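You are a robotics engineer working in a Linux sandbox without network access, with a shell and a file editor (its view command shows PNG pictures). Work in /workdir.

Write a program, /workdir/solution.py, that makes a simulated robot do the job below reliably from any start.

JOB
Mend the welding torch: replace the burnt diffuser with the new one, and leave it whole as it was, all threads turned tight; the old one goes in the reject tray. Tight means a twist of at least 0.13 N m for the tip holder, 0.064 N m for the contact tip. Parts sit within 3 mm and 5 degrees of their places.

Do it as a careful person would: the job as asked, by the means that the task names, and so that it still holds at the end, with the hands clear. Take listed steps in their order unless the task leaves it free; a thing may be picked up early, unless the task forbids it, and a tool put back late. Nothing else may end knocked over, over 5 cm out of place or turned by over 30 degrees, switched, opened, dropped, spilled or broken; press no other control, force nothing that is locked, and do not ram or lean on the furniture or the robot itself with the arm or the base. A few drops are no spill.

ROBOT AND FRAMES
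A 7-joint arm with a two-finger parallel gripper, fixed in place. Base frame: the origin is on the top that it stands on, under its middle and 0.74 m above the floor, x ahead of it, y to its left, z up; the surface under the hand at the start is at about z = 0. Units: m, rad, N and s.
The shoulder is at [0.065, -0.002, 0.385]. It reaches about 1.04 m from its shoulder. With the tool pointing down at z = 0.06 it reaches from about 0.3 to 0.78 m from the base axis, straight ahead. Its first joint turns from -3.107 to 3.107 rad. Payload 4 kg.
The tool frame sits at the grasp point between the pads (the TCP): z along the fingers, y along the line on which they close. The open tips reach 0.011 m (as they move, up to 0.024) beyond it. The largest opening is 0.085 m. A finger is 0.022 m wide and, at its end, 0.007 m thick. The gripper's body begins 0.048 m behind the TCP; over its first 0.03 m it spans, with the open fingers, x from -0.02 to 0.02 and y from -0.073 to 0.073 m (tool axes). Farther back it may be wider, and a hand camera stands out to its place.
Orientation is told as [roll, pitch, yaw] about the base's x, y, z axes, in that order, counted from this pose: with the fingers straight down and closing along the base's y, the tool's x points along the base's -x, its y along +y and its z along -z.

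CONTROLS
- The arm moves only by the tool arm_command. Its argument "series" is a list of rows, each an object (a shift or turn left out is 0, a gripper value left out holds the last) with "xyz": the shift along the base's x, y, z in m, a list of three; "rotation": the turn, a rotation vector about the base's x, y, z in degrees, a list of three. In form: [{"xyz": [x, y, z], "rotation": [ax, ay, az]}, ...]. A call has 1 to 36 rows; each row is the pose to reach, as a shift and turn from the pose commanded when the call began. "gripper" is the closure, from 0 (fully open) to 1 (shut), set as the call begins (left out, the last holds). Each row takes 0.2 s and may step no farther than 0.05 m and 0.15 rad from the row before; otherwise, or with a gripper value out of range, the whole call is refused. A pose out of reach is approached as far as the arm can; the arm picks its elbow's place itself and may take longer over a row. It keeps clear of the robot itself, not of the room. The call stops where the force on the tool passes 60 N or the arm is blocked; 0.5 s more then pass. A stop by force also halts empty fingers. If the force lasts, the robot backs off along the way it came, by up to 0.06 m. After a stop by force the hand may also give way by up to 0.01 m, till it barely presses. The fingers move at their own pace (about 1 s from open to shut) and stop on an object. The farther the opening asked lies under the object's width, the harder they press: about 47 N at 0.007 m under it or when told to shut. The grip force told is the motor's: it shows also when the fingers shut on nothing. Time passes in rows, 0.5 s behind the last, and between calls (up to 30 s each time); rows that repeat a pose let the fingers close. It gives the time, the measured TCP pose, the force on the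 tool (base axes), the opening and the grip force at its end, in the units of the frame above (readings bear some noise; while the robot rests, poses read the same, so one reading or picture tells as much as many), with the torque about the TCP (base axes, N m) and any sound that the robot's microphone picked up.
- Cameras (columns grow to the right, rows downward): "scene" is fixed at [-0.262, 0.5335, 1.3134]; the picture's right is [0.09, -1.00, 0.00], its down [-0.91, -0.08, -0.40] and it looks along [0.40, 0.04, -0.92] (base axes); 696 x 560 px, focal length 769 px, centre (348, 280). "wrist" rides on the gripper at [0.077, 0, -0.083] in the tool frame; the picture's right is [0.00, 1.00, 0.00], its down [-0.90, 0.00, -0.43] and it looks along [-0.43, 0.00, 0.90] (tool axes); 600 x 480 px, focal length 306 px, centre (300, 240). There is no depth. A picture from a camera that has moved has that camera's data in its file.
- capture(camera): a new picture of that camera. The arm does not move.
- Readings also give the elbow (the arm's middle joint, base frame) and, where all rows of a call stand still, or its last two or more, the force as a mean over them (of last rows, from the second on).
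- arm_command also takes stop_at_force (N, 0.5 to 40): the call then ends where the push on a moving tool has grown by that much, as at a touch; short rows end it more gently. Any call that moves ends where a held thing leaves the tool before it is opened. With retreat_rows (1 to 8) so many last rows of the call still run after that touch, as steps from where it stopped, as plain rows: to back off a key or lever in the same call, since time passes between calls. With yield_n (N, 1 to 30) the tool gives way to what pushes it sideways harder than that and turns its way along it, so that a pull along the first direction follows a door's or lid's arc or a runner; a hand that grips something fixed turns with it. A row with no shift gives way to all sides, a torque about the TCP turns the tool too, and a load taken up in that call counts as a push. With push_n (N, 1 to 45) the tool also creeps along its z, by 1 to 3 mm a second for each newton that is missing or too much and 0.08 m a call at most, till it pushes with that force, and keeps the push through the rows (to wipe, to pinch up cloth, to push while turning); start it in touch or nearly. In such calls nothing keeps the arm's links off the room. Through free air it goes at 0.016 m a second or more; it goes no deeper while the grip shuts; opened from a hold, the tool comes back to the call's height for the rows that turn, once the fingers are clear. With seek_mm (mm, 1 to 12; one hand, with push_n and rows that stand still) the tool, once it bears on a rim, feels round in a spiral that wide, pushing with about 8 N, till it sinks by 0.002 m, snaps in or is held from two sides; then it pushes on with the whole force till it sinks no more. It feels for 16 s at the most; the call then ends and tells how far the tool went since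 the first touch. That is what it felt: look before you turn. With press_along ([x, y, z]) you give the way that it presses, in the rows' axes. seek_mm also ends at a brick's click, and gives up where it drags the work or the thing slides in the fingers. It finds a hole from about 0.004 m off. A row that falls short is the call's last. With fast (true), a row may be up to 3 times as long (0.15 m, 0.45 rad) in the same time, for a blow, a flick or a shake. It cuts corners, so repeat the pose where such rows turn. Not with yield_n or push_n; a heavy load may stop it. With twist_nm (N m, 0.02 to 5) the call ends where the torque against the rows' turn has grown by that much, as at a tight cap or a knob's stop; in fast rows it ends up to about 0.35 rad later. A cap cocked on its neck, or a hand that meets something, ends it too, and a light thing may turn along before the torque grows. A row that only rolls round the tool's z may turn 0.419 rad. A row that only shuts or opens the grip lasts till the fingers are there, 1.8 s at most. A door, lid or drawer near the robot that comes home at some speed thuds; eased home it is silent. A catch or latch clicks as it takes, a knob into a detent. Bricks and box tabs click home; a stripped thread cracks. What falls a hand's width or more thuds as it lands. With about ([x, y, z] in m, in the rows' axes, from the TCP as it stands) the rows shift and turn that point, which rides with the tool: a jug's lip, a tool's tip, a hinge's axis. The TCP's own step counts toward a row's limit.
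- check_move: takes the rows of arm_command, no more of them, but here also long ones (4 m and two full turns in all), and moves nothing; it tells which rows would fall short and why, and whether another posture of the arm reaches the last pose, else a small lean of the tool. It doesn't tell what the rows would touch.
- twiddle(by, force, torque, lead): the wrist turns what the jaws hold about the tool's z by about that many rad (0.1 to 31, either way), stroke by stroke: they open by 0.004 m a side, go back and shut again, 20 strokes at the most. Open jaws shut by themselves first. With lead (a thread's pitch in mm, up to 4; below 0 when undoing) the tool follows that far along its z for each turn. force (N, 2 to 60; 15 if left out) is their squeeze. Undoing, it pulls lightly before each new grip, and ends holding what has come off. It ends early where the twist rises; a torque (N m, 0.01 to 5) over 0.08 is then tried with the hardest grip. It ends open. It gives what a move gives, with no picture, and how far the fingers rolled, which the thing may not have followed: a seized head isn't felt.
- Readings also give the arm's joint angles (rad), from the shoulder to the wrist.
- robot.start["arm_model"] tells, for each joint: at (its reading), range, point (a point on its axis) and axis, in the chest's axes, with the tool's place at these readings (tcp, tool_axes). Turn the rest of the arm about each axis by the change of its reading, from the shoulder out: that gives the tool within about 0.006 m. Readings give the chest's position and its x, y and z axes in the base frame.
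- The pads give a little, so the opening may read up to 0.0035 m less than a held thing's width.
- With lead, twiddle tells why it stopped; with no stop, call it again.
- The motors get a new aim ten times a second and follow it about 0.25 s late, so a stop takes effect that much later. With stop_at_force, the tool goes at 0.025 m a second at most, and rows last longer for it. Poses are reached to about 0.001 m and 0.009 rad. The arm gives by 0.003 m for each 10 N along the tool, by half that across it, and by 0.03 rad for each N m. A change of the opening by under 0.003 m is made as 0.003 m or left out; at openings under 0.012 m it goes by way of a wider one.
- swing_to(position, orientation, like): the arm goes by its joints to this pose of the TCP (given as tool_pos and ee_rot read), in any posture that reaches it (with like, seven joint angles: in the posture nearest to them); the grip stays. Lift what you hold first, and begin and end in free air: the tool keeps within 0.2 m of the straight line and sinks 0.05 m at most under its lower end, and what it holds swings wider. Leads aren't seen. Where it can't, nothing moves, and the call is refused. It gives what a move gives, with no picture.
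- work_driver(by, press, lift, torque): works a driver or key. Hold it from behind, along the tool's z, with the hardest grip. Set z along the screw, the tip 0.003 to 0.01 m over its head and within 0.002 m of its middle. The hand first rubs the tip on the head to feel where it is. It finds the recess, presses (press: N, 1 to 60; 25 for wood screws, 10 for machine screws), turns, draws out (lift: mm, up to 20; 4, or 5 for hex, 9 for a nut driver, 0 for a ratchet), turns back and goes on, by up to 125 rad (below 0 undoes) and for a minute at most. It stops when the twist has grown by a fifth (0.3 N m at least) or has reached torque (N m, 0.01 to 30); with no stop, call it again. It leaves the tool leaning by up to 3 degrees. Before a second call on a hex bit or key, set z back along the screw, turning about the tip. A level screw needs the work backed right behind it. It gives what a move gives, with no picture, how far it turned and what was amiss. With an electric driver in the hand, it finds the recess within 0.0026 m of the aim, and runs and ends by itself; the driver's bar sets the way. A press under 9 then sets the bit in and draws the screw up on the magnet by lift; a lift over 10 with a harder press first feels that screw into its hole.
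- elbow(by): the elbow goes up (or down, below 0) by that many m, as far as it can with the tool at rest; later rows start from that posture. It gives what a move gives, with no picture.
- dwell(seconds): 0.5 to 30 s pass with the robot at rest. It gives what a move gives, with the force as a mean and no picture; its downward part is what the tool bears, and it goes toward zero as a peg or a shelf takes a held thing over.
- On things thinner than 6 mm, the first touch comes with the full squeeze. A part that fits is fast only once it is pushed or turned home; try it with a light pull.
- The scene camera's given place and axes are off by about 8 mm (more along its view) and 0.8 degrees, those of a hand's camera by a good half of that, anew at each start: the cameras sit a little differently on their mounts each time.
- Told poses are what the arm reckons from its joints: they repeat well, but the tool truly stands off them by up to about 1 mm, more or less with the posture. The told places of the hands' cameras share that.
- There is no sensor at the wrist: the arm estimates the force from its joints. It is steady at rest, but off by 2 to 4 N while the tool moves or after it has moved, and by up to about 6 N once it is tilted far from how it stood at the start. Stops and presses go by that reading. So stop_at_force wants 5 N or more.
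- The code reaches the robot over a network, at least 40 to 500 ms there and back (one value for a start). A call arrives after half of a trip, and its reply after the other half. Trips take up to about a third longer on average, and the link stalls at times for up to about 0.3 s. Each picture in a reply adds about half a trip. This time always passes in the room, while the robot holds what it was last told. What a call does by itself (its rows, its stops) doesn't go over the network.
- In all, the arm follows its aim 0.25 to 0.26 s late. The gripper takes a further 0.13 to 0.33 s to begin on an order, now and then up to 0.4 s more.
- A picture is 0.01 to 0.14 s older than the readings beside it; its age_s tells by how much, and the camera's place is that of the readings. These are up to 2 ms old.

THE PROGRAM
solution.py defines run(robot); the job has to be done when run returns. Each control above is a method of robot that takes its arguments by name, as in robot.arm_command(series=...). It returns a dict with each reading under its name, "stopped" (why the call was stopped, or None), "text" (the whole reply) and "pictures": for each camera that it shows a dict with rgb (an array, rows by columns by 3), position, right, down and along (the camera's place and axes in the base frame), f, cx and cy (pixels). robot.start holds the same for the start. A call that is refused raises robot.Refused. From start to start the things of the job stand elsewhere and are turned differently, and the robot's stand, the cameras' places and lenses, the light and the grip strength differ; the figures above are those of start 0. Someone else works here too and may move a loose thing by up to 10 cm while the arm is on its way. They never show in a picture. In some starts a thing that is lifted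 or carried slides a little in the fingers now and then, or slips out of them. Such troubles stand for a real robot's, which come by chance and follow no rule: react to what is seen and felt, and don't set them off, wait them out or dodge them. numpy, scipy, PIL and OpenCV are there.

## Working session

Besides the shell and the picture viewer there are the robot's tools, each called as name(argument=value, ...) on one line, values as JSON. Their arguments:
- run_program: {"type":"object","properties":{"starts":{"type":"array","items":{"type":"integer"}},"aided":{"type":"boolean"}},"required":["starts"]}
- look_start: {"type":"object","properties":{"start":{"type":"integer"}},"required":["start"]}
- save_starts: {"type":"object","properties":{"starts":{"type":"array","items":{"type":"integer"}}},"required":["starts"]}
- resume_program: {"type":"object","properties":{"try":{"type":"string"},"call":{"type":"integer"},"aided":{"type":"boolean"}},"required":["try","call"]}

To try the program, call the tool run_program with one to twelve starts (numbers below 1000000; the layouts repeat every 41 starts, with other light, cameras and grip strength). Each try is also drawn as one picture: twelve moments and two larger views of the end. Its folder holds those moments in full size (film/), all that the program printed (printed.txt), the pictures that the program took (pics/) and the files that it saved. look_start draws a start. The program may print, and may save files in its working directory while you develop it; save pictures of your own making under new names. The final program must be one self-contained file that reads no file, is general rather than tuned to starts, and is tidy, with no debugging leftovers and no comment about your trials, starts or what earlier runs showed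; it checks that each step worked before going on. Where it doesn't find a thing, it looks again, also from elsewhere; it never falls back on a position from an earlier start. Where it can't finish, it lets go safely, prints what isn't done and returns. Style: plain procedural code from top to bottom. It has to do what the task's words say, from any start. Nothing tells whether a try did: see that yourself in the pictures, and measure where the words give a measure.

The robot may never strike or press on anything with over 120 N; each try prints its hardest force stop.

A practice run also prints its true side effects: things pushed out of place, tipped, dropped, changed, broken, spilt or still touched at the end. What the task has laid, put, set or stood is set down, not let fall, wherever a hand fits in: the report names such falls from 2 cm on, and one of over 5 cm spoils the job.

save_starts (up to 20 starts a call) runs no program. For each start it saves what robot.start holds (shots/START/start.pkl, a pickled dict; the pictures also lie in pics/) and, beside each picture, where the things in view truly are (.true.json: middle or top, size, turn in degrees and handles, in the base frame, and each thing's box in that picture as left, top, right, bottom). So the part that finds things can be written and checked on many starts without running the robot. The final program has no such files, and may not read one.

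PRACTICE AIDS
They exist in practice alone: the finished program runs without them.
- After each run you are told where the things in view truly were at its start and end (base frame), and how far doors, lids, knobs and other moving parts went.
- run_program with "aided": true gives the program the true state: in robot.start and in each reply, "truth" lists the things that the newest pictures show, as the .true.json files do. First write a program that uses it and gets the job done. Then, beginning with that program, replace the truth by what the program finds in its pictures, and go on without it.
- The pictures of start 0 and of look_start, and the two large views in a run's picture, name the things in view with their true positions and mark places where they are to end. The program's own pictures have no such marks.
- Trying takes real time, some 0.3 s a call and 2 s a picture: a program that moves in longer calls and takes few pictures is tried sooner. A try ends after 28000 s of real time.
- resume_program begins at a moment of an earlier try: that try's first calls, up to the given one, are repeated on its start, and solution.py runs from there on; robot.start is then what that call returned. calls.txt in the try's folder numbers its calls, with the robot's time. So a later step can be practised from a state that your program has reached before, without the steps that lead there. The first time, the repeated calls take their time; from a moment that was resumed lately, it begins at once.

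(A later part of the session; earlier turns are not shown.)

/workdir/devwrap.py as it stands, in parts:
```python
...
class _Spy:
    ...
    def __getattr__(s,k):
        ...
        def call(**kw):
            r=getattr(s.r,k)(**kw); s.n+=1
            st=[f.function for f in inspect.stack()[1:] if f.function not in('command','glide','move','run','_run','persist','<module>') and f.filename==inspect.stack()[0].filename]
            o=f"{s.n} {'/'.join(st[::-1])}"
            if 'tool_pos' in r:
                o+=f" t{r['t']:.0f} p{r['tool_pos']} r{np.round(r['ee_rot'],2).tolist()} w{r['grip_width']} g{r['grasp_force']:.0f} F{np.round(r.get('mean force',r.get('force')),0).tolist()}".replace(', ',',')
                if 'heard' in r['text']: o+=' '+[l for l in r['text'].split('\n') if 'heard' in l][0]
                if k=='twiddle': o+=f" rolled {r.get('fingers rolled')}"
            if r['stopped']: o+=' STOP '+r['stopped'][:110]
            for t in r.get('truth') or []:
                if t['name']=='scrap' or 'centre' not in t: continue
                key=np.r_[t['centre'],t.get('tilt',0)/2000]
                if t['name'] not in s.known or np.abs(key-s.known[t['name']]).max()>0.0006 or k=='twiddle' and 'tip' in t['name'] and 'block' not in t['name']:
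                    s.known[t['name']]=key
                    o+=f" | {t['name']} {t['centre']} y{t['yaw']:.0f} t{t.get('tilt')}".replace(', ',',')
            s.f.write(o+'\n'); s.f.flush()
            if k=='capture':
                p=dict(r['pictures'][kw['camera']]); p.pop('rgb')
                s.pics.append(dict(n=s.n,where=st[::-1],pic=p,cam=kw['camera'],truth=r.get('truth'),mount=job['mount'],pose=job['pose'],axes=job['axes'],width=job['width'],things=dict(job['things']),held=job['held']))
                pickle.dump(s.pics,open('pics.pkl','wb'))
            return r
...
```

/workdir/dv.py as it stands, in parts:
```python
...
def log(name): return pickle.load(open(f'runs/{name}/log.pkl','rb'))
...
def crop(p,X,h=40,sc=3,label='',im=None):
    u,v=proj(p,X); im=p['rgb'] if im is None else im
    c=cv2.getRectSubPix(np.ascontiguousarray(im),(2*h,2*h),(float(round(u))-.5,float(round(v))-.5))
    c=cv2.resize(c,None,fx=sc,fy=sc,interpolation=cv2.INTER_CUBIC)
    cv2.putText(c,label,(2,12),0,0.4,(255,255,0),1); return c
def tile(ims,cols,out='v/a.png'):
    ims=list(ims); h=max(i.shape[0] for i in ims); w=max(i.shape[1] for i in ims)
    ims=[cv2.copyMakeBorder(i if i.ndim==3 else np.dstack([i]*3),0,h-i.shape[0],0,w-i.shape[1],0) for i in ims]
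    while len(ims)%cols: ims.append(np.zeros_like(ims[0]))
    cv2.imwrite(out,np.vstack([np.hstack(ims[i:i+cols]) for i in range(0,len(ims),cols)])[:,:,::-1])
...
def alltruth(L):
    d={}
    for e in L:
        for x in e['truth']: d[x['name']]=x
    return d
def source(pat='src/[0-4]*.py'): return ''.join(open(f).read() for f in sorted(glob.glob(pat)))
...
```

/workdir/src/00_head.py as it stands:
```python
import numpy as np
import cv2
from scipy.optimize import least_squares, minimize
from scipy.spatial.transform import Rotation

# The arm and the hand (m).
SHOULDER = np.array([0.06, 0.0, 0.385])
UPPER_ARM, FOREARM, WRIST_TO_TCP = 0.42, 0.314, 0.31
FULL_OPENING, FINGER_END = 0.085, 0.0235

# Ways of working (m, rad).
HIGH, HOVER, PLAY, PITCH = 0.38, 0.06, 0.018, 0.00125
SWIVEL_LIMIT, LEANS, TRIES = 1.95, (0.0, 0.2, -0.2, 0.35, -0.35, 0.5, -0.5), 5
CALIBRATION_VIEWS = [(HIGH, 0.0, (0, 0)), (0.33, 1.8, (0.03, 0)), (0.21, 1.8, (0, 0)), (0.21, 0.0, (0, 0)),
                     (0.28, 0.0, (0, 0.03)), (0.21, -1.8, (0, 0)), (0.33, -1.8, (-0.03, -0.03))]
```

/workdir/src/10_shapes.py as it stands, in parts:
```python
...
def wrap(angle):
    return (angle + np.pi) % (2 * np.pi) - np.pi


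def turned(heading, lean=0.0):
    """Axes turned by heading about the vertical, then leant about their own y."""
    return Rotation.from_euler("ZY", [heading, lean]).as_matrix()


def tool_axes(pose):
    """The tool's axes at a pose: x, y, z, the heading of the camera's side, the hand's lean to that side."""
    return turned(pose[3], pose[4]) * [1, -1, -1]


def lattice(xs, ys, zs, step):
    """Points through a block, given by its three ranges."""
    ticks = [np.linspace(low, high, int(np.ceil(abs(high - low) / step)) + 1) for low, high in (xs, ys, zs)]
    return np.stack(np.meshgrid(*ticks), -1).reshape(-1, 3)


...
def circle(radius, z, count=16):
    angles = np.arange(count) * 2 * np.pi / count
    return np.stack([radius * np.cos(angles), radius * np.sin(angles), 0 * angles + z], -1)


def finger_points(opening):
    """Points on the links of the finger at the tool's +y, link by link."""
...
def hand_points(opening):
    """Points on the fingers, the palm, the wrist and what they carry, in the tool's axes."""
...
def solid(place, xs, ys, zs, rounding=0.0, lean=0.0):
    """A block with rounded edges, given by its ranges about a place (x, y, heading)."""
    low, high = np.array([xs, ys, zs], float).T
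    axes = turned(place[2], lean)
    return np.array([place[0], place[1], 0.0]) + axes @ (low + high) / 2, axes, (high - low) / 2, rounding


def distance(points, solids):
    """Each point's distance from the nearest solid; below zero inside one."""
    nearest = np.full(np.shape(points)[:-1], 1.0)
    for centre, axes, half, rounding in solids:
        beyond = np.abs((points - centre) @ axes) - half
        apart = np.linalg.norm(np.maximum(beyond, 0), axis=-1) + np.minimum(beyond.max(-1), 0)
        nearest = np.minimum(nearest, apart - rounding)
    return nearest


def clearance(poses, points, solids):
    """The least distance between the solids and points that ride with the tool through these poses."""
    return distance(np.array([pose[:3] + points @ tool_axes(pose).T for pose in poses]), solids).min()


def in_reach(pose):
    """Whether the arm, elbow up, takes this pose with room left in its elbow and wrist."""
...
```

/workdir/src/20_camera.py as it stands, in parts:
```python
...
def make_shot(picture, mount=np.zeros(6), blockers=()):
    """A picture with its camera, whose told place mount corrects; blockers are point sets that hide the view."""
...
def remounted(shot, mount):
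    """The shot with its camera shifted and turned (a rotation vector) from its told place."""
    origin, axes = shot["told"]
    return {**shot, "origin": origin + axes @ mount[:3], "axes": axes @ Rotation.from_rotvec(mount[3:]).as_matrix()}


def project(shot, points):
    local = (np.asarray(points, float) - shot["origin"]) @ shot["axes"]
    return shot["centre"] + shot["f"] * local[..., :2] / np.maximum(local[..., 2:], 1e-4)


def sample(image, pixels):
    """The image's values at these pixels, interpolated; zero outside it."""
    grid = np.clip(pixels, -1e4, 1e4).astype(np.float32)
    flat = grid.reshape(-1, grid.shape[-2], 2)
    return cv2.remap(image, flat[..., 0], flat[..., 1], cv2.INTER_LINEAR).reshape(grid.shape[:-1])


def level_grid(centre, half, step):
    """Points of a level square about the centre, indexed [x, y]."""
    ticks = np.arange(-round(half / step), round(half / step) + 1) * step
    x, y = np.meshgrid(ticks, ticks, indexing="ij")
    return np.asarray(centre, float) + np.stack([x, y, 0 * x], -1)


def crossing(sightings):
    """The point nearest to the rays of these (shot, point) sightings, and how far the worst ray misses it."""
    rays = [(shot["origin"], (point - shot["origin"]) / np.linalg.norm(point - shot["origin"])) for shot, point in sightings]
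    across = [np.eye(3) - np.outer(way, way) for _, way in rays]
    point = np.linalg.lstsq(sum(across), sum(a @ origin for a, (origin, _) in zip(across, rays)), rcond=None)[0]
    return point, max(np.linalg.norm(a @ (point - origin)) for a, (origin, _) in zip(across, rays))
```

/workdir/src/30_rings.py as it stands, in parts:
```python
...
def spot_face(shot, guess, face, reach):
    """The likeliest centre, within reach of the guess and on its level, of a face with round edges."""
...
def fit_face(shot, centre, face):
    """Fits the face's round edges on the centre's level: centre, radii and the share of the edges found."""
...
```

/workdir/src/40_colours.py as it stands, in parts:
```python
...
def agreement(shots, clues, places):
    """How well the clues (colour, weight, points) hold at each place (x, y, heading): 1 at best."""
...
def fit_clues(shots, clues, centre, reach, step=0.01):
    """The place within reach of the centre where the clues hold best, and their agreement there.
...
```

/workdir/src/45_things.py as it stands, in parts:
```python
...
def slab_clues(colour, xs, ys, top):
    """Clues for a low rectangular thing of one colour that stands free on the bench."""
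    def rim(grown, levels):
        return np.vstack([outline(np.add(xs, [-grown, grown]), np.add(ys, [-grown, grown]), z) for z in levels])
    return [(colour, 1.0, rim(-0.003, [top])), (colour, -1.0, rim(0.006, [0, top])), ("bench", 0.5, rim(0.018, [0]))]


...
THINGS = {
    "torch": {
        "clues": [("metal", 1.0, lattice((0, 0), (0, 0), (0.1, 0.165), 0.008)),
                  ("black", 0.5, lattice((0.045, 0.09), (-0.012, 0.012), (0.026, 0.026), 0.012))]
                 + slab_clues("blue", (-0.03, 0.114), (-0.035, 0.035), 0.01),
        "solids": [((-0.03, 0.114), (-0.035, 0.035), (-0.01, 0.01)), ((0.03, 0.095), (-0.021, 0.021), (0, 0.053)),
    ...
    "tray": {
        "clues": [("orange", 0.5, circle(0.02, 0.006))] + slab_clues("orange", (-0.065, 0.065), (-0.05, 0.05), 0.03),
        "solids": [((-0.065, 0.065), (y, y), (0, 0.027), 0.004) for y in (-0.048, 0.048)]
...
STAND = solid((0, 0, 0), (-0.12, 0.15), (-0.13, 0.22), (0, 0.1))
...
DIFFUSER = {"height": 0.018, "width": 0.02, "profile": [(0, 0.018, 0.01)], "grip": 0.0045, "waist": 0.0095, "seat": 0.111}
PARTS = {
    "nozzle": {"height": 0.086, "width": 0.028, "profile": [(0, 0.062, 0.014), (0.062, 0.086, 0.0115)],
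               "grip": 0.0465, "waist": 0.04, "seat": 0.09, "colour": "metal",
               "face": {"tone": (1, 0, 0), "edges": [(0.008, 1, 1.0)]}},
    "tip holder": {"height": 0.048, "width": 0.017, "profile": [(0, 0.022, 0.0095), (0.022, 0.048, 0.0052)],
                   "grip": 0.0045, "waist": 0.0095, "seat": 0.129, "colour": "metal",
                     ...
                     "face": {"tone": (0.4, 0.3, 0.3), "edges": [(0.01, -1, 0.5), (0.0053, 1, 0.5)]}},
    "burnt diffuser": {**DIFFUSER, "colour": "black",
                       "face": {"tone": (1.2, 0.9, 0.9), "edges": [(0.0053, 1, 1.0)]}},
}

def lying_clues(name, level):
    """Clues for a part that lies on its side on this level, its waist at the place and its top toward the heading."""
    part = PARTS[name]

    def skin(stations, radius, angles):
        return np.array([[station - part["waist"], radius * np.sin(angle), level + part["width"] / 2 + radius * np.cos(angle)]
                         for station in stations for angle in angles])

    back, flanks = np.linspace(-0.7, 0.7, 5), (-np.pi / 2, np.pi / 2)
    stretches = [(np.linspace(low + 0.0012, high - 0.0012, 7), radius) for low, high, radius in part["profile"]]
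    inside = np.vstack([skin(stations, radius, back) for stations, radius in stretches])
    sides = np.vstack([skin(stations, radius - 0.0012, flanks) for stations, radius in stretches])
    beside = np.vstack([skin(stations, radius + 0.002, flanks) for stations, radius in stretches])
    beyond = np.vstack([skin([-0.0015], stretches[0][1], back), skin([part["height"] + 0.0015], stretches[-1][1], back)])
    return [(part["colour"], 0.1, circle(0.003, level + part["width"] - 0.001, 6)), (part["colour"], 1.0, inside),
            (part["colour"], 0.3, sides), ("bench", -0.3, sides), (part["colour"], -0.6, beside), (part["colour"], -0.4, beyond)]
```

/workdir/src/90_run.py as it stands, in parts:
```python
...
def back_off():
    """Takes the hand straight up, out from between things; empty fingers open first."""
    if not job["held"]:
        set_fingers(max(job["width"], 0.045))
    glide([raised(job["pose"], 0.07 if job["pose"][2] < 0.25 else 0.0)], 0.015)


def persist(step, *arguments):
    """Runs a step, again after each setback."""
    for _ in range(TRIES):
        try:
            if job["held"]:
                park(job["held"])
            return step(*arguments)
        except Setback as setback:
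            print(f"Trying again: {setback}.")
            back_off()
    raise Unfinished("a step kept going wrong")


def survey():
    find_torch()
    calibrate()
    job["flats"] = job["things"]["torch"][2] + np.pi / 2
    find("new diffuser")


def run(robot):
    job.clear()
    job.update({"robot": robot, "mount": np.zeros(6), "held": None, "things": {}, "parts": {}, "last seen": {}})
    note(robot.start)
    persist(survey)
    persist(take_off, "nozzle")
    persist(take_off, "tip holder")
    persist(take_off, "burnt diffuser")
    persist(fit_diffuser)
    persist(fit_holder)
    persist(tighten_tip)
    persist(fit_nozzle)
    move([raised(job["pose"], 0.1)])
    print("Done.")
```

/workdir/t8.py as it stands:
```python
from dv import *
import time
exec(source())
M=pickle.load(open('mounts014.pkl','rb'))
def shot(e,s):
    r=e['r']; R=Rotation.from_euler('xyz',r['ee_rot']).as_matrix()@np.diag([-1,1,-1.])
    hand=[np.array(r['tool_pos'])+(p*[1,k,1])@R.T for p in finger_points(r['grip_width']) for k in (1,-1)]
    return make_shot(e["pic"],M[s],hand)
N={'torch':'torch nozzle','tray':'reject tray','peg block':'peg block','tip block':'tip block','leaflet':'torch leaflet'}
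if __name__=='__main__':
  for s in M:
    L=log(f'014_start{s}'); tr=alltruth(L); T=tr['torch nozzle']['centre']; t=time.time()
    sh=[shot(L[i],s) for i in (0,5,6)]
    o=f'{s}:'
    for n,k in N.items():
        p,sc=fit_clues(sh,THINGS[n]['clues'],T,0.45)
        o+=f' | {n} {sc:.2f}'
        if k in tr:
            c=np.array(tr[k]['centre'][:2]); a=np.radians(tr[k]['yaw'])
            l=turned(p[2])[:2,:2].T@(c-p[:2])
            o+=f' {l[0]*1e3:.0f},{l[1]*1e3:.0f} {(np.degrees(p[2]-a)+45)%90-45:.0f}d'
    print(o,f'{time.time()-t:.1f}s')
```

```bash
cd /workdir && python - <<'EOF'
s=open('src/45_things.py').read()
s=s.replace('''[("orange", 0.5, circle(0.02, 0.006))] + slab_clues("orange",''','''[("orange", 0.5, circle(0.03, 0.006))] + slab_clues("metal",''')
s=s.replace('''"burnt diffuser": {**DIFFUSER, "colour": "black",
                       "face": {"tone": (1.2, 0.9, 0.9), "edges": [(0.0053, 1, 1.0)]}},''','''"burnt diffuser": {**DIFFUSER, "colour": "black"},''')
s=s.replace('''def lying_clues''','''def part_points(name):
    """Points on a part's skin, in its own axes."""
    return np.vstack([circle(radius, z, 12) for low, high, radius in PARTS[name]["profile"]
                      for z in np.linspace(low, high, int((high - low) / 0.012) + 2)])


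def lying_clues''')
open('src/45_things.py','w').write(s)
s=open('src/10_shapes.py').read()
s=s.replace('''def distance(points''','''def corners(centre, axes, half, rounding):
    return centre + (lattice((-1, 1), (-1, 1), (-1, 1), 2) * (half + rounding)) @ axes.T


def distance(points''')
open('src/10_shapes.py','w').write(s)
EOF
cat > src/50_arm.py <<'EOF'
# ---------------------------------------------------------------- moving and looking

class Setback(Exception):
    """A step went wrong, and may be tried again."""


class Unfinished(Exception):
    """The job can't be carried on."""


job = {}


def azimuth(point):
    return np.arctan2(point[1] - SHOULDER[1], point[0] - SHOULDER[0])


def upright(point, z, swivel=0.0):
    """The pose that points down over this point, with the camera turned by swivel from the outward side."""
    return np.array([point[0], point[1], z, azimuth(point) + swivel, 0.0])


def raised(pose, by):
    return pose + [0, 0, by, 0, 0]


def note(reply, aim=None):
    """Takes in a reply's readings and where the tool was sent; gives why the call was stopped, or ''."""
    tcp, axes = np.array(reply["tool_pos"]), Rotation.from_euler("xyz", reply["ee_rot"]).as_matrix() * [-1, 1, -1]
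    rough = azimuth(tcp) + reply["joint angles"][6]
    heading = rough + wrap(np.arctan2(-axes[0, 1], axes[1, 1]) + np.pi - rough)
    arrived = aim is not None and not reply["stopped"] and np.linalg.norm(aim - tcp) < 0.002
    job.update(reply=reply, axes=axes, width=reply["grip_width"], aim=0.75 * aim + 0.25 * tcp if arrived else tcp,
               pose=np.array([*tcp, heading, np.arctan2(-axes[2, 0], -axes[2, 2])]))
    return reply["stopped"] or ""


def command(rows, **options):
    """Runs arm rows; a part that has left the fingers is a setback."""
    stopped = note(job["robot"].arm_command(series=rows, **options), job["aim"] + rows[-1].get("xyz", 0.0))
    held = job["held"]
    if held and (job["width"] < held["width"] - 0.004 or "left the tool" in stopped):
        job["held"], job["parts"][held["name"]] = None, None
        job["last seen"][held["name"]] = job["pose"][:3]
        raise Setback(f"the {held['name']} slipped out of the fingers")
    return stopped


def glide(poses, pace=0.04, **options):
    """Moves straight from pose to pose, pace metres a row at most, and gives why it was stopped."""
    path = []
    for start, end in zip([job["pose"]] + poses, poses):
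        change = end - start
        count = int(np.ceil(max(np.linalg.norm(change[:3]) / pace, np.linalg.norm(change[3:]) / 0.12, 1)))
        path += [start + change * (i + 1) / count for i in range(count)]
    rows = [{"xyz": (pose[:3] - job["aim"]).tolist(),
             "rotation": Rotation.from_matrix(tool_axes(pose) @ job["axes"].T).as_rotvec(degrees=True).tolist()}
            for pose in path[:24]]
    stopped = command(rows + rows[-1:], **options)
    return stopped if stopped or len(path) <= 24 else glide(path[24:], 1.1 * pace, **options)


def move(poses, pace=0.035):
    """Moves through free air; being stopped or falling short is a setback."""
    stopped = glide(poses, pace)
    if stopped or np.linalg.norm(job["pose"][:3] - poses[-1][:3]) > 0.01:
        raise Setback(f"the arm did not get through ({stopped or 'it fell short'})")


def lower(goal, pace=0.002):
    """Goes gently down to the goal or to a touch, and tells whether it touched."""
    last = 1.0
    while glide([goal], pace, stop_at_force=6):
        if job["pose"][2] > last - 0.0007:
            return True
        last, pace = job["pose"][2], 0.0015
    return job["pose"][2] > goal[2] + 0.0015


def set_fingers(opening):
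    closure = float(np.clip(1 - opening / FULL_OPENING, 0, 1))
    note(job["robot"].arm_command(series=[{"xyz": [0, 0, 0]}], gripper=closure), job["aim"])


def obstacles(without=None):
    """The solids of everything that is known to stand about, but for one part."""
    solids = [STAND] + job["walls"]
    solids += [solid(place, *shape) for name, place in job["things"].items() for shape in THINGS[name]["solids"]]
    for name, lie in job["parts"].items():
        if lie is not None and name != without:
            for low, high, radius in PARTS[name]["profile"]:
                half = np.array([0.7 * radius, 0.7 * radius, (high - low) / 2 - 0.3 * radius])
                solids.append((lie["foot"] + lie["axes"][:, 2] * (low + high) / 2, lie["axes"], half, 0.3 * radius))
    return solids


def held_points():
    """Points on the held part, in the tool's axes."""
    held = job["held"]
    return held["foot"] + part_points(held["name"]) @ held["axes"].T if held else np.zeros((0, 3))


def moving_points():
    return np.vstack([hand_points(job["width"]), held_points()])


def travel(goal, floor=0.0):
    """Goes to the goal, round the base, at or above the floor level and no higher than it takes to keep clear."""
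    start, points, solids = job["pose"], moving_points(), obstacles()
    count = int(max(np.linalg.norm(goal[:3] - start[:3]) / 0.025, np.linalg.norm(goal[3:] - start[3:]) / 0.115)) + 2
    path = np.linspace(start, goal, count)
    out = path[1:-1, :2] - SHOULDER[:2]
    path[1:-1, :2] += out * np.maximum(0.28 / np.linalg.norm(out, axis=1, keepdims=True) - 1, 0)
    margin = min(0.02, 0.7 * clearance([start, goal], points, solids))
    for level in np.arange(max(floor, min(start[2], goal[2])), 0.6, 0.02):
        path[:, 2] = np.linspace(max(start[2], level), max(goal[2], level), count)
        if level > 0.34 or clearance(path, points, solids) >= margin:
            break
    move(list(path) + [goal])


def torch_blockers():
    """The torch's tall pieces, which hide what is behind them."""
    shapes = THINGS["torch"]["solids"][1:3] + [((-0.013, 0.013), (-0.013, 0.013), (0.075, 0.177))]
    return [corners(*solid(job["things"]["torch"], *shape)) for shape in shapes]


def look(blockers=()):
    """A picture from the wrist camera."""
    picture = job["robot"].capture(camera="wrist")["pictures"]["wrist"]
    links = [job["pose"][:3] + link * [1, side, 1] @ job["axes"].T for link in finger_points(job["width"]) for side in (1, -1)]
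    return make_shot(picture, job["mount"], links + list(blockers))


def look_round(point, z):
    """Pictures of a point from three sides, taken from the level z or as near to it as there is room."""
    shots, points, solids = [], moving_points(), obstacles()
    home = job["things"]["torch"][:2]
    side = np.sign(job["pose"][3] - azimuth(job["pose"])) or 1.0
    for swivel in (1.4 * side, 0.0, -1.4 * side):
        poses = [upright(point[:2] + share * (home - point[:2]), z + rise, swivel)
                 for share in np.arange(0, 1.01, 0.1) for rise in np.arange(0, 0.13, 0.02)]
        poses.sort(key=lambda pose: pose[2] + 1.5 * np.linalg.norm(pose[:2] - point[:2]))
        pose = next((pose for pose in poses if in_reach(pose) and clearance([pose], points, solids) > 0.025), None)
        travel(upright(home, 0.3, swivel) if pose is None else pose)
        shots.append(look(torch_blockers()))
    return shots

EOF
cat > src/60_find.py <<'EOF'
# ---------------------------------------------------------------- finding things and parts

def find_torch():
    """Finds the torch roughly: in the scene picture, or else with the hand drawn in and turned about."""
    shots = [make_shot(job["robot"].start["pictures"]["scene"])]
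    for swivel in (1.5, 0.0, -1.5, None):
        place, score = max((fit_clues([shot], THINGS["torch"]["clues"], (0, 0), 0.9) for shot in shots), key=lambda fit: fit[1])
        if score > (0.78 if swivel is not None else 0.6):
            job["things"]["torch"] = place
            return
        if swivel is not None:
            travel(upright(SHOULDER + 0.29 * turned(azimuth(job["pose"]))[:, 0], HIGH + 0.05, swivel), HIGH)
            shots = [make_shot(job["robot"].capture(camera="scene")["pictures"]["scene"]), look()]
    raise Unfinished("the torch was not found")


def calibrate():
    """Sights the nozzle's mouth from many sides, which gives the camera's true mount and the torch's axis."""
    nozzle = PARTS["nozzle"]
    mouth = np.array([*job["things"]["torch"][:2], nozzle["seat"] + nozzle["height"]])
    shots, sightings = [], []
    for z, swivel, shift in CALIBRATION_VIEWS:
        travel(upright(mouth[:2] + shift, z, swivel), min(z, job["pose"][2]))
        shots.append(look())
        centre = measure(shots[-1], mouth, "nozzle", 0.025 if sightings else 0.06)
        if centre is not None:
            mouth = mouth if sightings else centre
            sightings.append((shots[-1], project(shots[-1], centre)))
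        elif not sightings:
            raise Setback("the nozzle was not seen on the torch")

    def misses(guess):
        pixels = [project(remounted(shot, guess[:6]), [*guess[6:], mouth[2]]) - seen for shot, seen in sightings]
        return np.concatenate(pixels + [60 * guess[:3], 40 * guess[3:6]])

    fit = least_squares(misses, np.r_[np.zeros(6), mouth[:2]], x_scale=0.001, loss="soft_l1")
    if len(sightings) < 6 or np.abs(fit.fun[:-6]).max() > 1.5:
        raise Setback("the sightings of the nozzle don't agree")
    job["mount"] = fit.x[:6]
    shots = [remounted(shot, job["mount"]) for shot in shots if shot["origin"][2] > 0.33]
    heading = fit_clues([dict(shot) for shot in shots], THINGS["torch"]["clues"], fit.x[6:], 0.01)[0][2]
    job["things"]["torch"] = np.array([*fit.x[6:], heading])
    job["survey"] = [{**shot, "blockers": shot["blockers"] + torch_blockers()} for shot in shots]


def find_walls():
    """Takes the bench's edges behind the leaflet for walls."""
    torch = job["things"]["torch"]
    grid = level_grid([torch[0], torch[1], 0], 0.7, 0.01)
    bench = agreement(job["survey"], [("bench", 1.0, circle(0.01, 0, 4))], grid.reshape(-1, 3)).reshape(grid.shape[:2])
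    bench = cv2.morphologyEx(np.uint8(bench > 0.6), cv2.MORPH_OPEN, np.ones((3, 3), np.uint8))
    hull = cv2.approxPolyDP(cv2.convexHull(np.float32(grid[bench > 0][:, :2])), 0.01, True)[:, 0]
    back = job["things"]["leaflet"][2] if "leaflet" in job["things"] else torch[2] - np.pi / 2
    edges = [(*end, np.arctan2(start[0] - end[0], end[1] - start[1])) for start, end in zip(hull, np.roll(hull, -1, 0))]
    job["walls"] = [solid(edge, (0, 1), (-2, 2), (0, 2)) for edge in edges if abs(wrap(edge[2] - back)) < 0.7]


def update_things(shots):
    """Looks for the loose things whose places are in view or unknown, and gives the names of those seen."""
    found = []
    for name in ("tray", "peg block", "tip block", "leaflet"):
        clues, place = THINGS[name]["clues"], job["things"].get(name)
        if place is None or agreement(shots, [("seen", 1.0, clues[1][2])], place[None])[0] > 0.85:
            place, score = fit_clues(shots, clues, *((job["things"]["torch"], 0.45) if place is None else (place, 0.13)))
            if score > 0.62:
                job["things"][name] = place
                found.append(name)
    return found


def standing(foot, heading=0.0):
    """How a part lies: the middle of its foot, and axes whose z runs from there to its top."""
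    return {"foot": np.array(foot, float), "axes": turned(heading)}


def measure(shot, guess, name, reach):
    """The centre of the part's top face on the guess's level, or None where it isn't seen."""
    face = PARTS[name]["face"]
    centre, score = spot_face(shot, np.array(guess, float), face, reach)
    centre, radii, share = fit_face(shot, centre, face)
    sized = all(abs(radius / edge[0] - 1) < 0.2 for radius, edge in zip(radii, face["edges"]))
    return centre if score > 0.5 and share > 0.6 and sized else None


def likely_spots(shots, name, centre):
    """Spots about the centre that show a lone patch of the part's colour, the likeliest first."""
    part = PARTS[name]
    clues = [(part["colour"], 1.0, circle(0.35 * part["width"], 0.014, 8)),
             (part["colour"], -1.5, circle(0.6 * part["height"] + 0.014, 0.01)), ("bench", 0.3, circle(0.07, 0))]
    spots = level_grid([centre[0], centre[1], 0], 0.4, 0.004).reshape(-1, 3)
    spots = spots[agreement(shots, clues[:1], spots) > 0.3]
    taken = [shape for shape in obstacles(name) if shape[0][2] > 0.012]
    spots = spots[distance(spots + [0, 0, 0.015], taken) > 0.002]
    scores, found = agreement(shots, clues, spots) if len(spots) else [], []
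    for index in np.argsort(scores)[::-1]:
        if scores[index] > 0.3 and all(np.linalg.norm(spots[index] - spot) > 0.03 for spot in found):
            found.append(spots[index])
    return found[:3]


def holes_ahead(shots, place, level):
    """Whether a lying diffuser's gas holes, which sit nearer its top, are toward the place's heading."""
    angles = np.linspace(-1.0, 1.0, 41)
    darkness = []
    for along in (0.002, -0.002):
        band = np.stack([0 * angles + along, 0.01 * np.sin(angles), level + 0.01 + 0.01 * np.cos(angles)], -1)
        tones = [sample(shot["rgb"][..., 1], project(shot, band @ turned(place[2]).T + [*place[:2], 0])) for shot in shots]
        darkness.append(sum(np.abs(np.diff(tone)).sum() for tone in tones))
    return darkness[0] > darkness[1]


def examine(name, spot):
    """Looks closely at a spot, and gives how the part stands or lies there, or None."""
    part = PARTS[name]
    shots = look_round(spot, 0.125)
    update_things(shots)
    sightings = [(shot, measure(shot, [spot[0], spot[1], part["height"] + 0.004], name, 0.03))
                 for shot in shots if "face" in part]
    sightings = [(shot, centre) for shot, centre in sightings if centre is not None]
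    if len(sightings) >= 2:
        top, miss = crossing(sightings)
        job["robot"].note("standing?", name, top, miss, len(sightings))
        if miss < 0.002 and -0.003 < top[2] - part["height"] < 0.018:
            return standing([top[0], top[1], max(top[2] - part["height"], 0)]), shots
    fits = [(*fit_clues(shots, lying_clues(name, level), spot, 0.04, 0.004), level) for level in (0.0, 0.005, 0.01)]
    place, score, level = max(fits, key=lambda fit: fit[1])
    job["robot"].note("lying?", name, place, score, level)
    if score < (0.68 if "face" in part else 0.55):
        return None, shots
    if name == "new diffuser":
        place[:2] -= (part["waist"] - part["height"] / 2) * turned(place[2])[:2, 0]
        place[2] += 0 if holes_ahead(shots, place, level) else np.pi
        place[:2] += (part["waist"] - part["height"] / 2) * turned(place[2])[:2, 0]
    axes = turned(place[2], np.pi / 2)
    return {"foot": [place[0], place[1], level + part["width"] / 2] - part["waist"] * axes[:, 2], "axes": axes}, shots


def find(name):
    """Finds a loose part: where it was last seen, else near there, else from lookouts all round."""
    last, lie = job["last seen"].get(name), job["parts"].get(name)
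    centre = job["things"]["torch"] if last is None else last
    spots = likely_spots(job["survey"], name, centre) if last is None else [] if lie is None else [last]
    job["parts"][name] = None
    for shift in ([0, 0], [0.14, 0.14], [-0.14, 0.14], [-0.14, -0.14], [0.14, -0.14], [0, 0], None):
        for spot in spots:
            job["parts"][name], _ = examine(name, spot)
            lie = job["parts"][name]
            if lie is not None:
                job["last seen"][name] = lie["foot"] + lie["axes"][:, 2] * PARTS[name]["waist"]
                return lie
        if shift is not None:
            shots = look_round(centre[:2] + shift, 0.3)
            update_things(shots)
            spots = likely_spots(shots, name, centre[:2] + shift)
            job["robot"].note("spots", np.array(spots))
    raise Unfinished(f"the {name} was not found")

EOF
sed -i 's/return standing(\[top\[0\], top\[1\], max(top\[2\] - part\["height"\], 0)\]), shots/return standing([top[0], top[1], max(top[2] - part["height"], 0)])/; s/        return None, shots/        return None/; s/"axes": axes}, shots/"axes": axes}/' src/60_find.py
python - <<'EOF'
s=open('/workdir/src/60_find.py').read()
s=s.replace('''            job["parts"][name], _ = examine(name, spot)
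            lie = job["parts"][name]
''','''            lie = job["parts"][name] = examine(name, spot)
''')
open('/workdir/src/60_find.py','w').write(s)
EOF
cat > src/70_handle.py <<'EOF'
# ---------------------------------------------------------------- picking up and setting down

def pose_at(tips, level, heading, lean):
    """The pose whose fingertips end at this point, or as much higher as keeps them off the level."""
    pose = np.array([tips[0], tips[1], max(tips[2], level + 0.0028 + 0.011 * abs(np.sin(lean))), heading, lean])
    pose[:3] -= FINGER_END * tool_axes(pose)[:, 2]
    return pose


def near_outward(point, heading):
    """The same heading, counted so that it lies within half a turn of outward at this point."""
    return azimuth(point) + wrap(heading - azimuth(point))


def headings(point, base, count):
    """So many headings evenly round from the base, those that turn the camera outward first."""
    ways = [near_outward(point, base + 2 * np.pi * step / count) for step in range(count)]
    return sorted(ways, key=lambda way: abs(way - azimuth(point)))


def grips(name, lie):
    """Ways to grip a part, the best first: the pose, the width gripped and the lean in which to set it down again."""
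    part, foot, axis = PARTS[name], lie["foot"], lie["axes"][:, 2]
    if axis[2] > 0.5:
        ways = headings(foot, job["flats"], 6) if name == "tip holder" else headings(foot, azimuth(foot), 24)
        return [(pose_at(foot + axis * part["grip"], foot[2], way, lean), part["width"], lean) for lean in LEANS for way in ways]
    level, ahead = foot[2] - part["width"] / 2, np.arctan2(axis[1], axis[0])
    tips, ways = foot + axis * part["waist"] - [0, 0, 0.006], headings(foot, ahead, 2)
    found = []
    if "face" in part:
        for lean in (0.9, 0.8, 1.0):
            for way in ways:
                first, then = (np.pi / 2 - lean, -lean) if np.cos(way - ahead) > 0 else (-lean, np.pi / 2 - lean)
                found.append((pose_at(tips, level, way, first), part["width"], then))
    for floor in (level, foot[2] - 0.004):
        found += [(pose_at(tips, floor, way, lean), part["width"], lean) for lean in LEANS for way in ways]
    if part["height"] < 0.06:
        tips = tips + axis * (part["height"] / 2 - part["waist"])
        found += [(pose_at(tips, level, way, lean), part["height"], lean)
                  for lean in LEANS for way in headings(foot, ahead + np.pi / 2, 2)]
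    return found


def room_at(pose, points, solids):
    """The clearance on the way straight down to a pose; below zero also where the arm can't take it."""
    if abs(pose[3] - azimuth(pose)) > SWIVEL_LIMIT or not in_reach(pose) or not in_reach(raised(pose, HOVER)):
        return -1.0
    return clearance([raised(pose, by) for by in (0, 0.012, 0.03, HOVER, 0.1, 0.15)], points, solids)


def plan_grip(name, lie):
    """The best grip with room for the fingers, opened wide or, failing that, barely; and their opening."""
    solids = obstacles(name)
    for play, enough in ((PLAY, 0.004), (0.01, 0.002), (0.006, 0.0)):
        for pose, width, lean in grips(name, lie):
            if room_at(pose, hand_points(width + play), solids) >= enough:
                return pose, width, lean, width + play
    raise Unfinished(f"there is no room for the hand round the {name}")


def close_on(name, lie, width):
    """Shuts the fingers on a part, and tells whether it is between them."""
    job["held"] = None
    set_fingers(width - 0.007)
    if abs(job["width"] - width) < 0.0035:
        take_over(name, lie)
    return job["held"] is not None


def take_over(name, lie):
    """Notes that the part, lying so, now rides with the fingers."""
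    job["parts"][name] = None
    job["held"] = {"name": name, "width": job["width"], "foot": job["axes"].T @ (lie["foot"] - job["pose"][:3]),
                   "axes": job["axes"].T @ lie["axes"]}


def let_go():
    """Opens the fingers round the held part, and notes where it is left."""
    held, job["held"] = job["held"], None
    lie = {"foot": job["pose"][:3] + job["axes"] @ held["foot"], "axes": job["axes"] @ held["axes"]}
    job["parts"][held["name"]] = lie
    job["last seen"][held["name"]] = lie["foot"] + lie["axes"][:, 2] * PARTS[held["name"]]["waist"]
    if held["name"] == "tip holder":
        job["flats"] = job["pose"][3] + (np.pi / 6 if job["width"] > 0.0183 else 0)
    set_fingers(job["width"] + PLAY)


def lift(name):
    """Finds a loose part and lifts it; gives the lean in which to set it down, or None if it is held plumb."""
    lie = find(name)
    pose, width, lean, opening = plan_grip(name, lie)
    job["robot"].note("grip", pose, width, lean, opening)
    stands = lie["axes"][2, 2] > 0.5
    set_fingers(opening)
    travel(raised(pose, HOVER))
    if stands:
        top = measure(look(), lie["foot"] + [0, 0, PARTS[name]["height"]], name, 0.006)
        if top is None:
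            raise Setback(f"the {name} is no longer where it was")
        pose[:2] += top[:2] - lie["foot"][:2]
        lie["foot"][:2] = top[:2]
    move([raised(pose, 0.04)])
    if lower(pose, 0.003):
        raise Setback(f"the fingers met something beside the {name}")
    if not close_on(name, lie, width):
        raise Setback(f"the fingers missed the {name}")
    move([raised(pose, HOVER)], 0.012)
    return None if stands and lean == 0 else lean


def pick_up(name):
    """Gets a part plumb into the fingers, by way of setting it down better where it lies awkwardly."""
    for _ in range(4):
        lean = lift(name)
        if lean is None:
            return
        park(lean)
    raise Setback(f"the {name} would not stand")


def rest_pose(spot, lean, swivel=0.0):
    """The pose in which the held part rests on this spot."""
    pose = pose_at(spot, -1.0, azimuth(spot) + swivel, lean)
    pose[2] = spot[2] - (held_points() @ tool_axes(pose)[2]).min()
    return pose


def set_down(pose):
    """Lowers the held part from over the pose till it rests, lets go and rises."""
    move([raised(pose, 0.02)], 0.01)
    if not lower(raised(pose, -0.016)):
        raise Setback(f"the {job['held']['name']} found nothing to rest on")
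    let_go()
    move([raised(pose, HOVER)], 0.012)


def park(lean=0.0):
    """Sets the held part down on a bare spot of the bench, near the torch and with room all round."""
    torch, points, solids = job["things"]["torch"], hand_points(job["width"] + PLAY), obstacles()
    spots = level_grid([torch[0], torch[1], 0], 0.3, 0.02).reshape(-1, 3)
    spots = spots[agreement(job["survey"], [("bench", 1.0, np.vstack([circle(0.03, 0), circle(0.08, 0)]))], spots) > 0.7]
    spots = spots[np.abs(np.linalg.norm(spots[:, :2] - SHOULDER[:2], axis=1) - 0.45) < 0.13]
    spots = spots[distance(spots + [0, 0, 0.01], solids) > 0.06]
    others = [lie["foot"][:2] for lie in job["parts"].values() if lie is not None] + [torch[:2]]
    apart = np.min([np.linalg.norm(spots[:, :2] - other, axis=1) for other in others], 0)
    spots = spots[np.argsort(np.linalg.norm(spots[:, :2] - job["pose"][:2], axis=1) + 5 * np.maximum(0.13 - apart, 0))]
    for enough in (0.035, 0.015):
        for pose in (rest_pose(spot, lean) for spot in spots):
            if room_at(pose, points, solids) >= enough:
                travel(raised(pose, HOVER))
                return set_down(pose)
    raise Unfinished(f"there is no free spot for the {job['held']['name']}")


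def find_tray():
    """Looks for the tray afresh, from over its last place and then from round about."""
    centre = job["things"].pop("tray", job["things"]["torch"])
    for shift in ([0, 0], [0.14, 0.14], [-0.14, 0.14], [-0.14, -0.14], [0.14, -0.14]):
        if "tray" in update_things(look_round(centre[:2] + shift, 0.24)):
            return
    raise Unfinished("the reject tray was not found")


def discard():
    """Sets the held part down in the near half of the tray."""
    points = hand_points(job["width"] + PLAY)
    for _ in range(4):
        find_tray()
        tray = job["things"]["tray"]
        spot = [tray[0], tray[1], 0.004] - turned(azimuth(tray))[:, 0] * 0.02
        poses = (rest_pose(spot, -lean, swivel) for lean in np.arange(0, 0.8, 0.1) for swivel in (0.0, 0.5, -0.5, 1.5, -1.5))
        pose = next((pose for pose in poses if room_at(pose, points, obstacles()) > 0.003), None)
        if pose is None:
            raise Unfinished("the reject tray is out of reach")
        travel(raised(pose, HOVER))
        shot, rim = look(), THINGS["tray"]["clues"][1][2]
        seen, orange = (agreement([shot], [(colour, 1.0, rim)], tray[None])[0] for colour in ("seen", "metal"))
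        job["robot"].note("tray", seen, orange)
        if orange > 0.7 * seen:
            return set_down(pose)
    raise Setback("the reject tray is not where it was seen")

EOF
cat > src/80_torch.py <<'EOF'
# ---------------------------------------------------------------- work on the torch

def seated(name):
    """How a part stands when it is home on the torch."""
    return standing([*job["things"]["torch"][:2], PARTS[name]["seat"]])


def seat_pose(name, heading=None):
    """The pose in which the fingers close on a part that is home on the torch."""
    foot = seated(name)["foot"]
    return pose_at(foot + [0, 0, PARTS[name]["grip"]], 0.0, azimuth(foot) if heading is None else heading, 0.0)


def clear_rise(name):
    """How far a part has to rise from its seat to be well clear of the torch."""
    return 0.105 if name == "nozzle" else 0.045


def grip_on_torch(name, heading=None):
    """Comes down round a part on the torch and shuts the fingers; tells whether the part is there."""
    pose = seat_pose(name, heading)
    set_fingers(PARTS[name]["width"] + PLAY)
    travel(raised(pose, 0.07))
    move([raised(pose, 0.05)])
    if lower(pose, 0.004):
        raise Setback(f"the fingers met something on the way down to the {name}")
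    return close_on(name, seated(name), PARTS[name]["width"])


def grip_flats():
    """Grips the tip holder on the torch across two flats of its hexagon; tells whether it is there."""
    name, heading = "tip holder", headings(job["things"]["torch"], job["flats"], 6)[0]
    if not grip_on_torch(name, heading):
        return False
    for turn in (0.35, -0.35):
        if job["width"] > 0.018:
            let_go()
            move([seat_pose(name, heading + turn)])
            close_on(name, seated(name), PARTS[name]["width"])
    return True


def twiddle(z, **options):
    """One call of twiddle; unless the part came off, the open hand is then set on the torch's axis at the level z."""
    job["held"] = None
    stopped = note(job["robot"].twiddle(**options))
    if "come off" not in stopped:
        move([np.array([*job["things"]["torch"][:2], z, job["pose"][3], 0.0])])
    return stopped


def unscrew_holder():
    name, seat = "tip holder", seat_pose("tip holder")[2]
    for turns in range(1, 12):
        if "come off" in twiddle(seat + PITCH * min(turns, 6), by=-2 * np.pi, force=30, lead=-1000 * PITCH):
            return take_over(name, standing(seated(name)["foot"] + [0, 0, job["pose"][2] - seat]))
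    raise Setback("the tip holder did not come off its thread")


def take_off(name):
    """Takes a part off the torch, or else from wherever it has fallen, and puts it away."""
    if grip_flats() if name == "tip holder" else grip_on_torch(name):
        if name == "tip holder":
            unscrew_holder()
        move([raised(seat_pose(name, job["pose"][3]), clear_rise(name))], 0.008)
    else:
        job["parts"][name] = None
        back_off()
        lift(name) if name == "burnt diffuser" else pick_up(name)
    discard() if name == "burnt diffuser" else park()


def rise_on_torch(name):
    """How far above its seat the part's top face is seen on the torch's axis, or None."""
    top = seated(name)["foot"] + [0, 0, PARTS[name]["height"]]
    travel(upright(top, top[2] + 0.045))
    shot = look()
    centre = measure(shot, top + [0, 0, 0.004], name, 0.01)
    if centre is None:
        return None
    way = centre - shot["origin"]
    nearest = shot["origin"] + way * ((top - shot["origin"])[:2] @ way[:2]) / (way[:2] @ way[:2])
    job["robot"].note("rise", nearest - top)
    return nearest[2] - top[2] if np.linalg.norm(nearest[:2] - top[:2]) < 0.002 else None


def offset_in_hand(name):
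    """How far the held part's top face seems off its proper place in the fingers, or None."""
    part = PARTS[name]
    top = job["pose"][:3] + job["axes"][:, 2] * (FINGER_END + part["grip"] - part["height"])
    centre = measure(look(), top, name, 0.008)
    return None if centre is None else centre - top


def slip_over(name):
    """Fetches a part and lowers it over the torch till it rests; gives how far above its seat that is."""
    pick_up(name)
    pose = seat_pose(name)
    travel(raised(pose, clear_rise(name)))
    offset = offset_in_hand(name)
    job["robot"].note("offset", offset)
    if offset is None or np.linalg.norm(offset) > 0.0013:
        raise Setback(f"the {name} sat askew in the fingers")
    pose[:2] -= offset[:2]
    move([raised(pose, clear_rise(name) - 0.012)], 0.006)
    if not lower(raised(pose, -0.008), 0.003):
        raise Setback(f"the {name} found no seat")
    job["robot"].note("touch", job["pose"][2] - pose[2])
    return job["pose"][2] - pose[2]


def leave_seated(name, tolerance):
    """Rises from the part and checks that it sits home."""
    job["parts"][name] = seated(name)
    move([raised(seat_pose(name, job["pose"][3]), 0.06)], 0.012)
    rise = rise_on_torch(name)
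    if rise is None or abs(rise) > tolerance:
        raise Setback(f"the {name} is not on its seat")


def fit_diffuser():
    if slip_over("new diffuser") > 0.004:
        raise Setback("the new diffuser did not go over the stud")
    let_go()
    leave_seated("new diffuser", 0.002)


def fit_holder():
    name, seat = "tip holder", seat_pose("tip holder")[2]
    slip_over(name)
    for turns in range(1, 12):
        if "torque" in twiddle(seat + PITCH * max(6 - turns, 0), by=2 * np.pi, force=30, lead=1000 * PITCH, torque=0.3):
            return leave_seated(name, 0.002)
    raise Setback("the tip holder did not come tight")


def tighten_tip():
    pose = upright(job["things"]["torch"], 0.179)
    set_fingers(0.03)
    move([raised(pose, 0.03), pose], 0.012)
    for _ in range(4):
        if "torque" in twiddle(pose[2], by=np.pi, force=30, lead=1.0, torque=0.12):
            break
    else:
        raise Setback("the contact tip did not come tight")
    set_fingers(0.0)
    command([{"rotation": [0, 0, -2.0 * step]} for step in range(1, 16)])
    job["robot"].note("nip", job["reply"]["ft_torque"])
    set_fingers(0.03)
    move([raised(job["pose"], 0.04)], 0.012)


def fit_nozzle():
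    if slip_over("nozzle") > 0.012:
        raise Setback("the nozzle did not go over the tip holder")
    rest, free, pushed = job["pose"][2], job["reply"]["force"][2], 0.0
    while pushed < 0.02 and job["reply"]["force"][2] - free < 40 and "snap" not in job["reply"]["text"]:
        command([{"xyz": [0, 0, -0.001]}, {"xyz": [0, 0, -0.002]}, {"xyz": [0, 0, -0.002]}])
        pushed += 0.002
    snapped, back = "snap" in job["reply"]["text"], pushed - (rest - job["pose"][2])
    command([{"xyz": [0, 0, back * step / 4]} for step in range(1, 5)])
    let_go()
    leave_seated("nozzle", 0.002 if snapped else 0.0007)

EOF
python - <<'EOF'
s=open('/workdir/src/90_run.py').read()
s=s.replace('park(job["held"])','park()').replace('"last seen": {}})','"last seen": {}, "walls": []})')
s=s.replace('''    job["flats"] = job["things"]["torch"][2] + np.pi / 2
''','''    update_things(job["survey"])
    find_walls()
    job["robot"].note("things", job["things"], [(w[0][:2] - 0.5 * w[1][:2, 0], w[1][:2, 0]) for w in job["walls"]])
    job["flats"] = job["things"]["torch"][2] + np.pi / 2
    job["parts"] = {name: seated(name) for name in ("burnt diffuser", "tip holder", "nozzle")}
''')
open('/workdir/src/90_run.py','w').write(s)
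s=open('/workdir/src/00_head.py').read()
open('/workdir/src/00_head.py','w').write(s.replace('-0.5), 5','-0.5), 8').replace(', minimize',''))
s=open('/workdir/devwrap.py').read()
s=s.replace('''            s.f.write(o+'\\n'); s.f.flush()
''','''                if job.get('held') and t['name']==job['held']['name'].replace('nozzle','torch nozzle') and 'tool_pos' in r:
                    R=Rotation.from_euler('xyz',r['ee_rot']).as_matrix()*[-1,1,-1]
                    o+=f" HAND{np.round(R.T@(np.array(t['centre'])-r['tool_pos'])*1e3).astype(int).tolist()}t{t.get('tilt')}".replace(' ','').replace('HAND',' HAND')
            s.f.write(o+'\\n'); s.f.flush()
''').replace("o+=f\" | {t['name']} {t['centre']} y{t['yaw']:.0f} t{t.get('tilt')}\".replace(', ',',')","o+=f\" | {t['name']} {t['centre']} y{t['yaw']:.0f} t{t.get('tilt')}\".replace(', ',',') if not (job.get('held') and job['held']['name'] in t['name'].replace('contact tip','tip holder')) else ''")
open('/workdir/devwrap.py','w').write(s)
EOF
./mk.sh && cat > t13.py <<'EOF'
from dv import *
exec(source('src/*.py'))
import t8
for s in (0,12,34,21,39,4,25,27):
    L=log(f'014_start{s}'); tr=alltruth(L); T=tr['torch nozzle']['centre']
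    job.clear(); job.update({"robot":None,"held":None,"things":{},"parts":{},"last seen":{},"walls":[],"flats":0})
    sh=[t8.shot(L[i],s) for i in (0,5,6)]
    job['things']['torch']=fit_clues([dict(x) for x in sh],THINGS['torch']['clues'],T,0.01)[0]
    job['survey']=[{**x,'blockers':x['blockers']+torch_blockers()} for x in sh]
    f=update_things(job['survey']); find_walls(); t=job['things']['torch']; U=turned(t[2])[:2,:2]
    D=np.array(tr['new diffuser']['centre'])
    print(s,len(f),'walls',[(round(float(distance(np.array([t[0],t[1],0.1]),[w])),2),round(np.degrees(wrap(np.arctan2(w[1][1,0],w[1][0,0])-t[2])))) for w in job['walls']],'spots',[round(np.linalg.norm(x[:2]-D[:2]),3) for x in likely_spots(job['survey'],'new diffuser',t)],end=' ')
    lie=standing(D-[0,0,0.009]) if s!=21 else {'foot':D+[0,0.009,0],'axes':turned(-np.pi/2,np.pi/2)}
    try:
        p,w,l,o=plan_grip('new diffuser',lie); print(np.round([p[3]-azimuth(p),p[4],w,l,o],3))
    except Exception as e: print(e)
EOF
python t13.py
```

```text
0 4 walls [(0.39, -98)] spots [np.float64(0.002), np.float64(0.249), np.float64(0.187)] [-1.059 -0.35   0.02  -0.35   0.038]
12 4 walls [(0.37, -91), (0.46, -66)] spots [np.float64(0.006), np.float64(0.122), np.float64(0.148)] there is no room for the hand round the new diffuser
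34 4 walls [(0.36, -81), (0.4, -56)] spots [np.float64(0.002), np.float64(0.398), np.float64(0.225)] [-1.581 -0.2    0.02  -0.2    0.03 ]
21 4 walls [(0.37, -83), (0.28, -67), (0.36, -57)] spots [np.float64(0.002), np.float64(0.068), np.float64(0.062)] [1.325 0.    0.02  0.    0.038]
39 4 walls [(0.44, -91)] spots [np.float64(0.013), np.float64(0.403), np.float64(0.322)] [-0.785  0.     0.02   0.     0.038]
4 4 walls [(0.36, -96), (0.4, -47), (0.41, -41)] spots [np.float64(0.0), np.float64(0.277), np.float64(0.433)] [0.    0.    0.02  0.    0.038]
25 4 walls [(0.43, -92)] spots [np.float64(0.003), np.float64(0.452), np.float64(0.431)] [0.    0.    0.02  0.    0.038]
27 4 walls [(0.44, -91), (0.38, -83), (0.51, -53)] spots [np.float64(0.004), np.float64(0.421), np.float64(0.465)] [0.    0.    0.02  0.    0.038]
```

```bash
cd /workdir && cat > t14.py <<'EOF'
from dv import *
exec(source('src/*.py'))
import t8
for s in (12,34,0):
    L=log(f'014_start{s}'); tr=alltruth(L); T=tr['torch nozzle']['centre']
    job.clear(); job.update({"robot":None,"held":None,"things":{},"parts":{},"last seen":{},"walls":[],"flats":0})
    sh=[t8.shot(L[i],s) for i in (0,5,6)]
    job['things']['torch']=np.array([T[0],T[1],np.radians(tr['torch nozzle']['yaw']+180)])
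    update_things(sh); t=job['things']['torch']
    D=np.array(tr['new diffuser']['centre']); foot=D-[0,0,0.009]; S=obstacles(); out=[]
    for lean in np.arange(-0.8,0.81,0.1):
        for way in headings(foot,t[2],48):
            p=pose_at(foot+[0,0,0.0045],foot[2],way,lean); P=hand_points(0.03)
            r=room_at(p,P,S); out.append((r,lean,way,p))
    out.sort(key=lambda x:-x[0])
    for r,lean,way,p in out[:6]:
        W=np.array([raised(p,b)[:3]+P@tool_axes(p).T for b in (0,0.012,0.03,0.06,0.1,0.15)])
        d=[distance(W,[x]) for x in S]; k=np.argmin([x.min() for x in d]); i=np.unravel_index(d[k].argmin(),d[k].shape)
        print(s,f'room {r:.4f} lean {lean:.1f} head {np.degrees(wrap(way-t[2])):.0f} solid {k} rise {i[0]} pt {P[i[1]].round(3)}')
L=log('014_start12'); tile([crop(L[i]['pic'],[0.53,0.11,0.05],90,3) for i in (1,8,9,10)],4)
EOF
python t14.py
```

```text
12 room -0.0010 lean -0.6 head 82 solid 2 rise 0 pt [0.011 0.019 0.023]
12 room -0.0011 lean -0.5 head 82 solid 2 rise 0 pt [0.011 0.023 0.023]
12 room -0.0012 lean -0.6 head 75 solid 4 rise 3 pt [ 0.011 -0.019  0.023]
12 room -0.0017 lean -0.4 head 82 solid 2 rise 0 pt [0.011 0.023 0.023]
12 room -0.0018 lean -0.5 head 75 solid 4 rise 3 pt [ 0.011 -0.019  0.023]
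12 room -0.0021 lean -0.3 head 82 solid 2 rise 0 pt [0.011 0.023 0.023]
34 room 0.0045 lean -0.7 head -83 solid 1 rise 0 pt [-0.011  0.023  0.023]
34 room 0.0045 lean 0.7 head 97 solid 1 rise 0 pt [ 0.011 -0.023  0.023]
34 room 0.0043 lean -0.6 head -83 solid 2 rise 0 pt [ 0.011 -0.015  0.023]
34 room 0.0043 lean 0.6 head 97 solid 2 rise 0 pt [-0.011  0.015  0.023]
34 room 0.0040 lean 0.8 head 97 solid 1 rise 0 pt [ 0.011 -0.023  0.023]
34 room 0.0040 lean -0.8 head -83 solid 1 rise 0 pt [-0.011  0.023  0.023]
0 room 0.0070 lean -0.8 head -90 solid 2 rise 0 pt [ 0.011 -0.015  0.023]
0 room 0.0070 lean 0.8 head 90 solid 2 rise 0 pt [-0.011  0.015  0.023]
0 room 0.0070 lean -0.6 head -82 solid 1 rise 0 pt [-0.006  0.023  0.023]
0 room 0.0069 lean -0.7 head -82 solid 1 rise 0 pt [-0.011  0.023  0.023]
0 room 0.0066 lean -0.5 head -82 solid 1 rise 0 pt [-0.006  0.023  0.023]
0 room 0.0063 lean -0.8 head -82 solid 1 rise 0 pt [-0.011  0.023  0.023]
```

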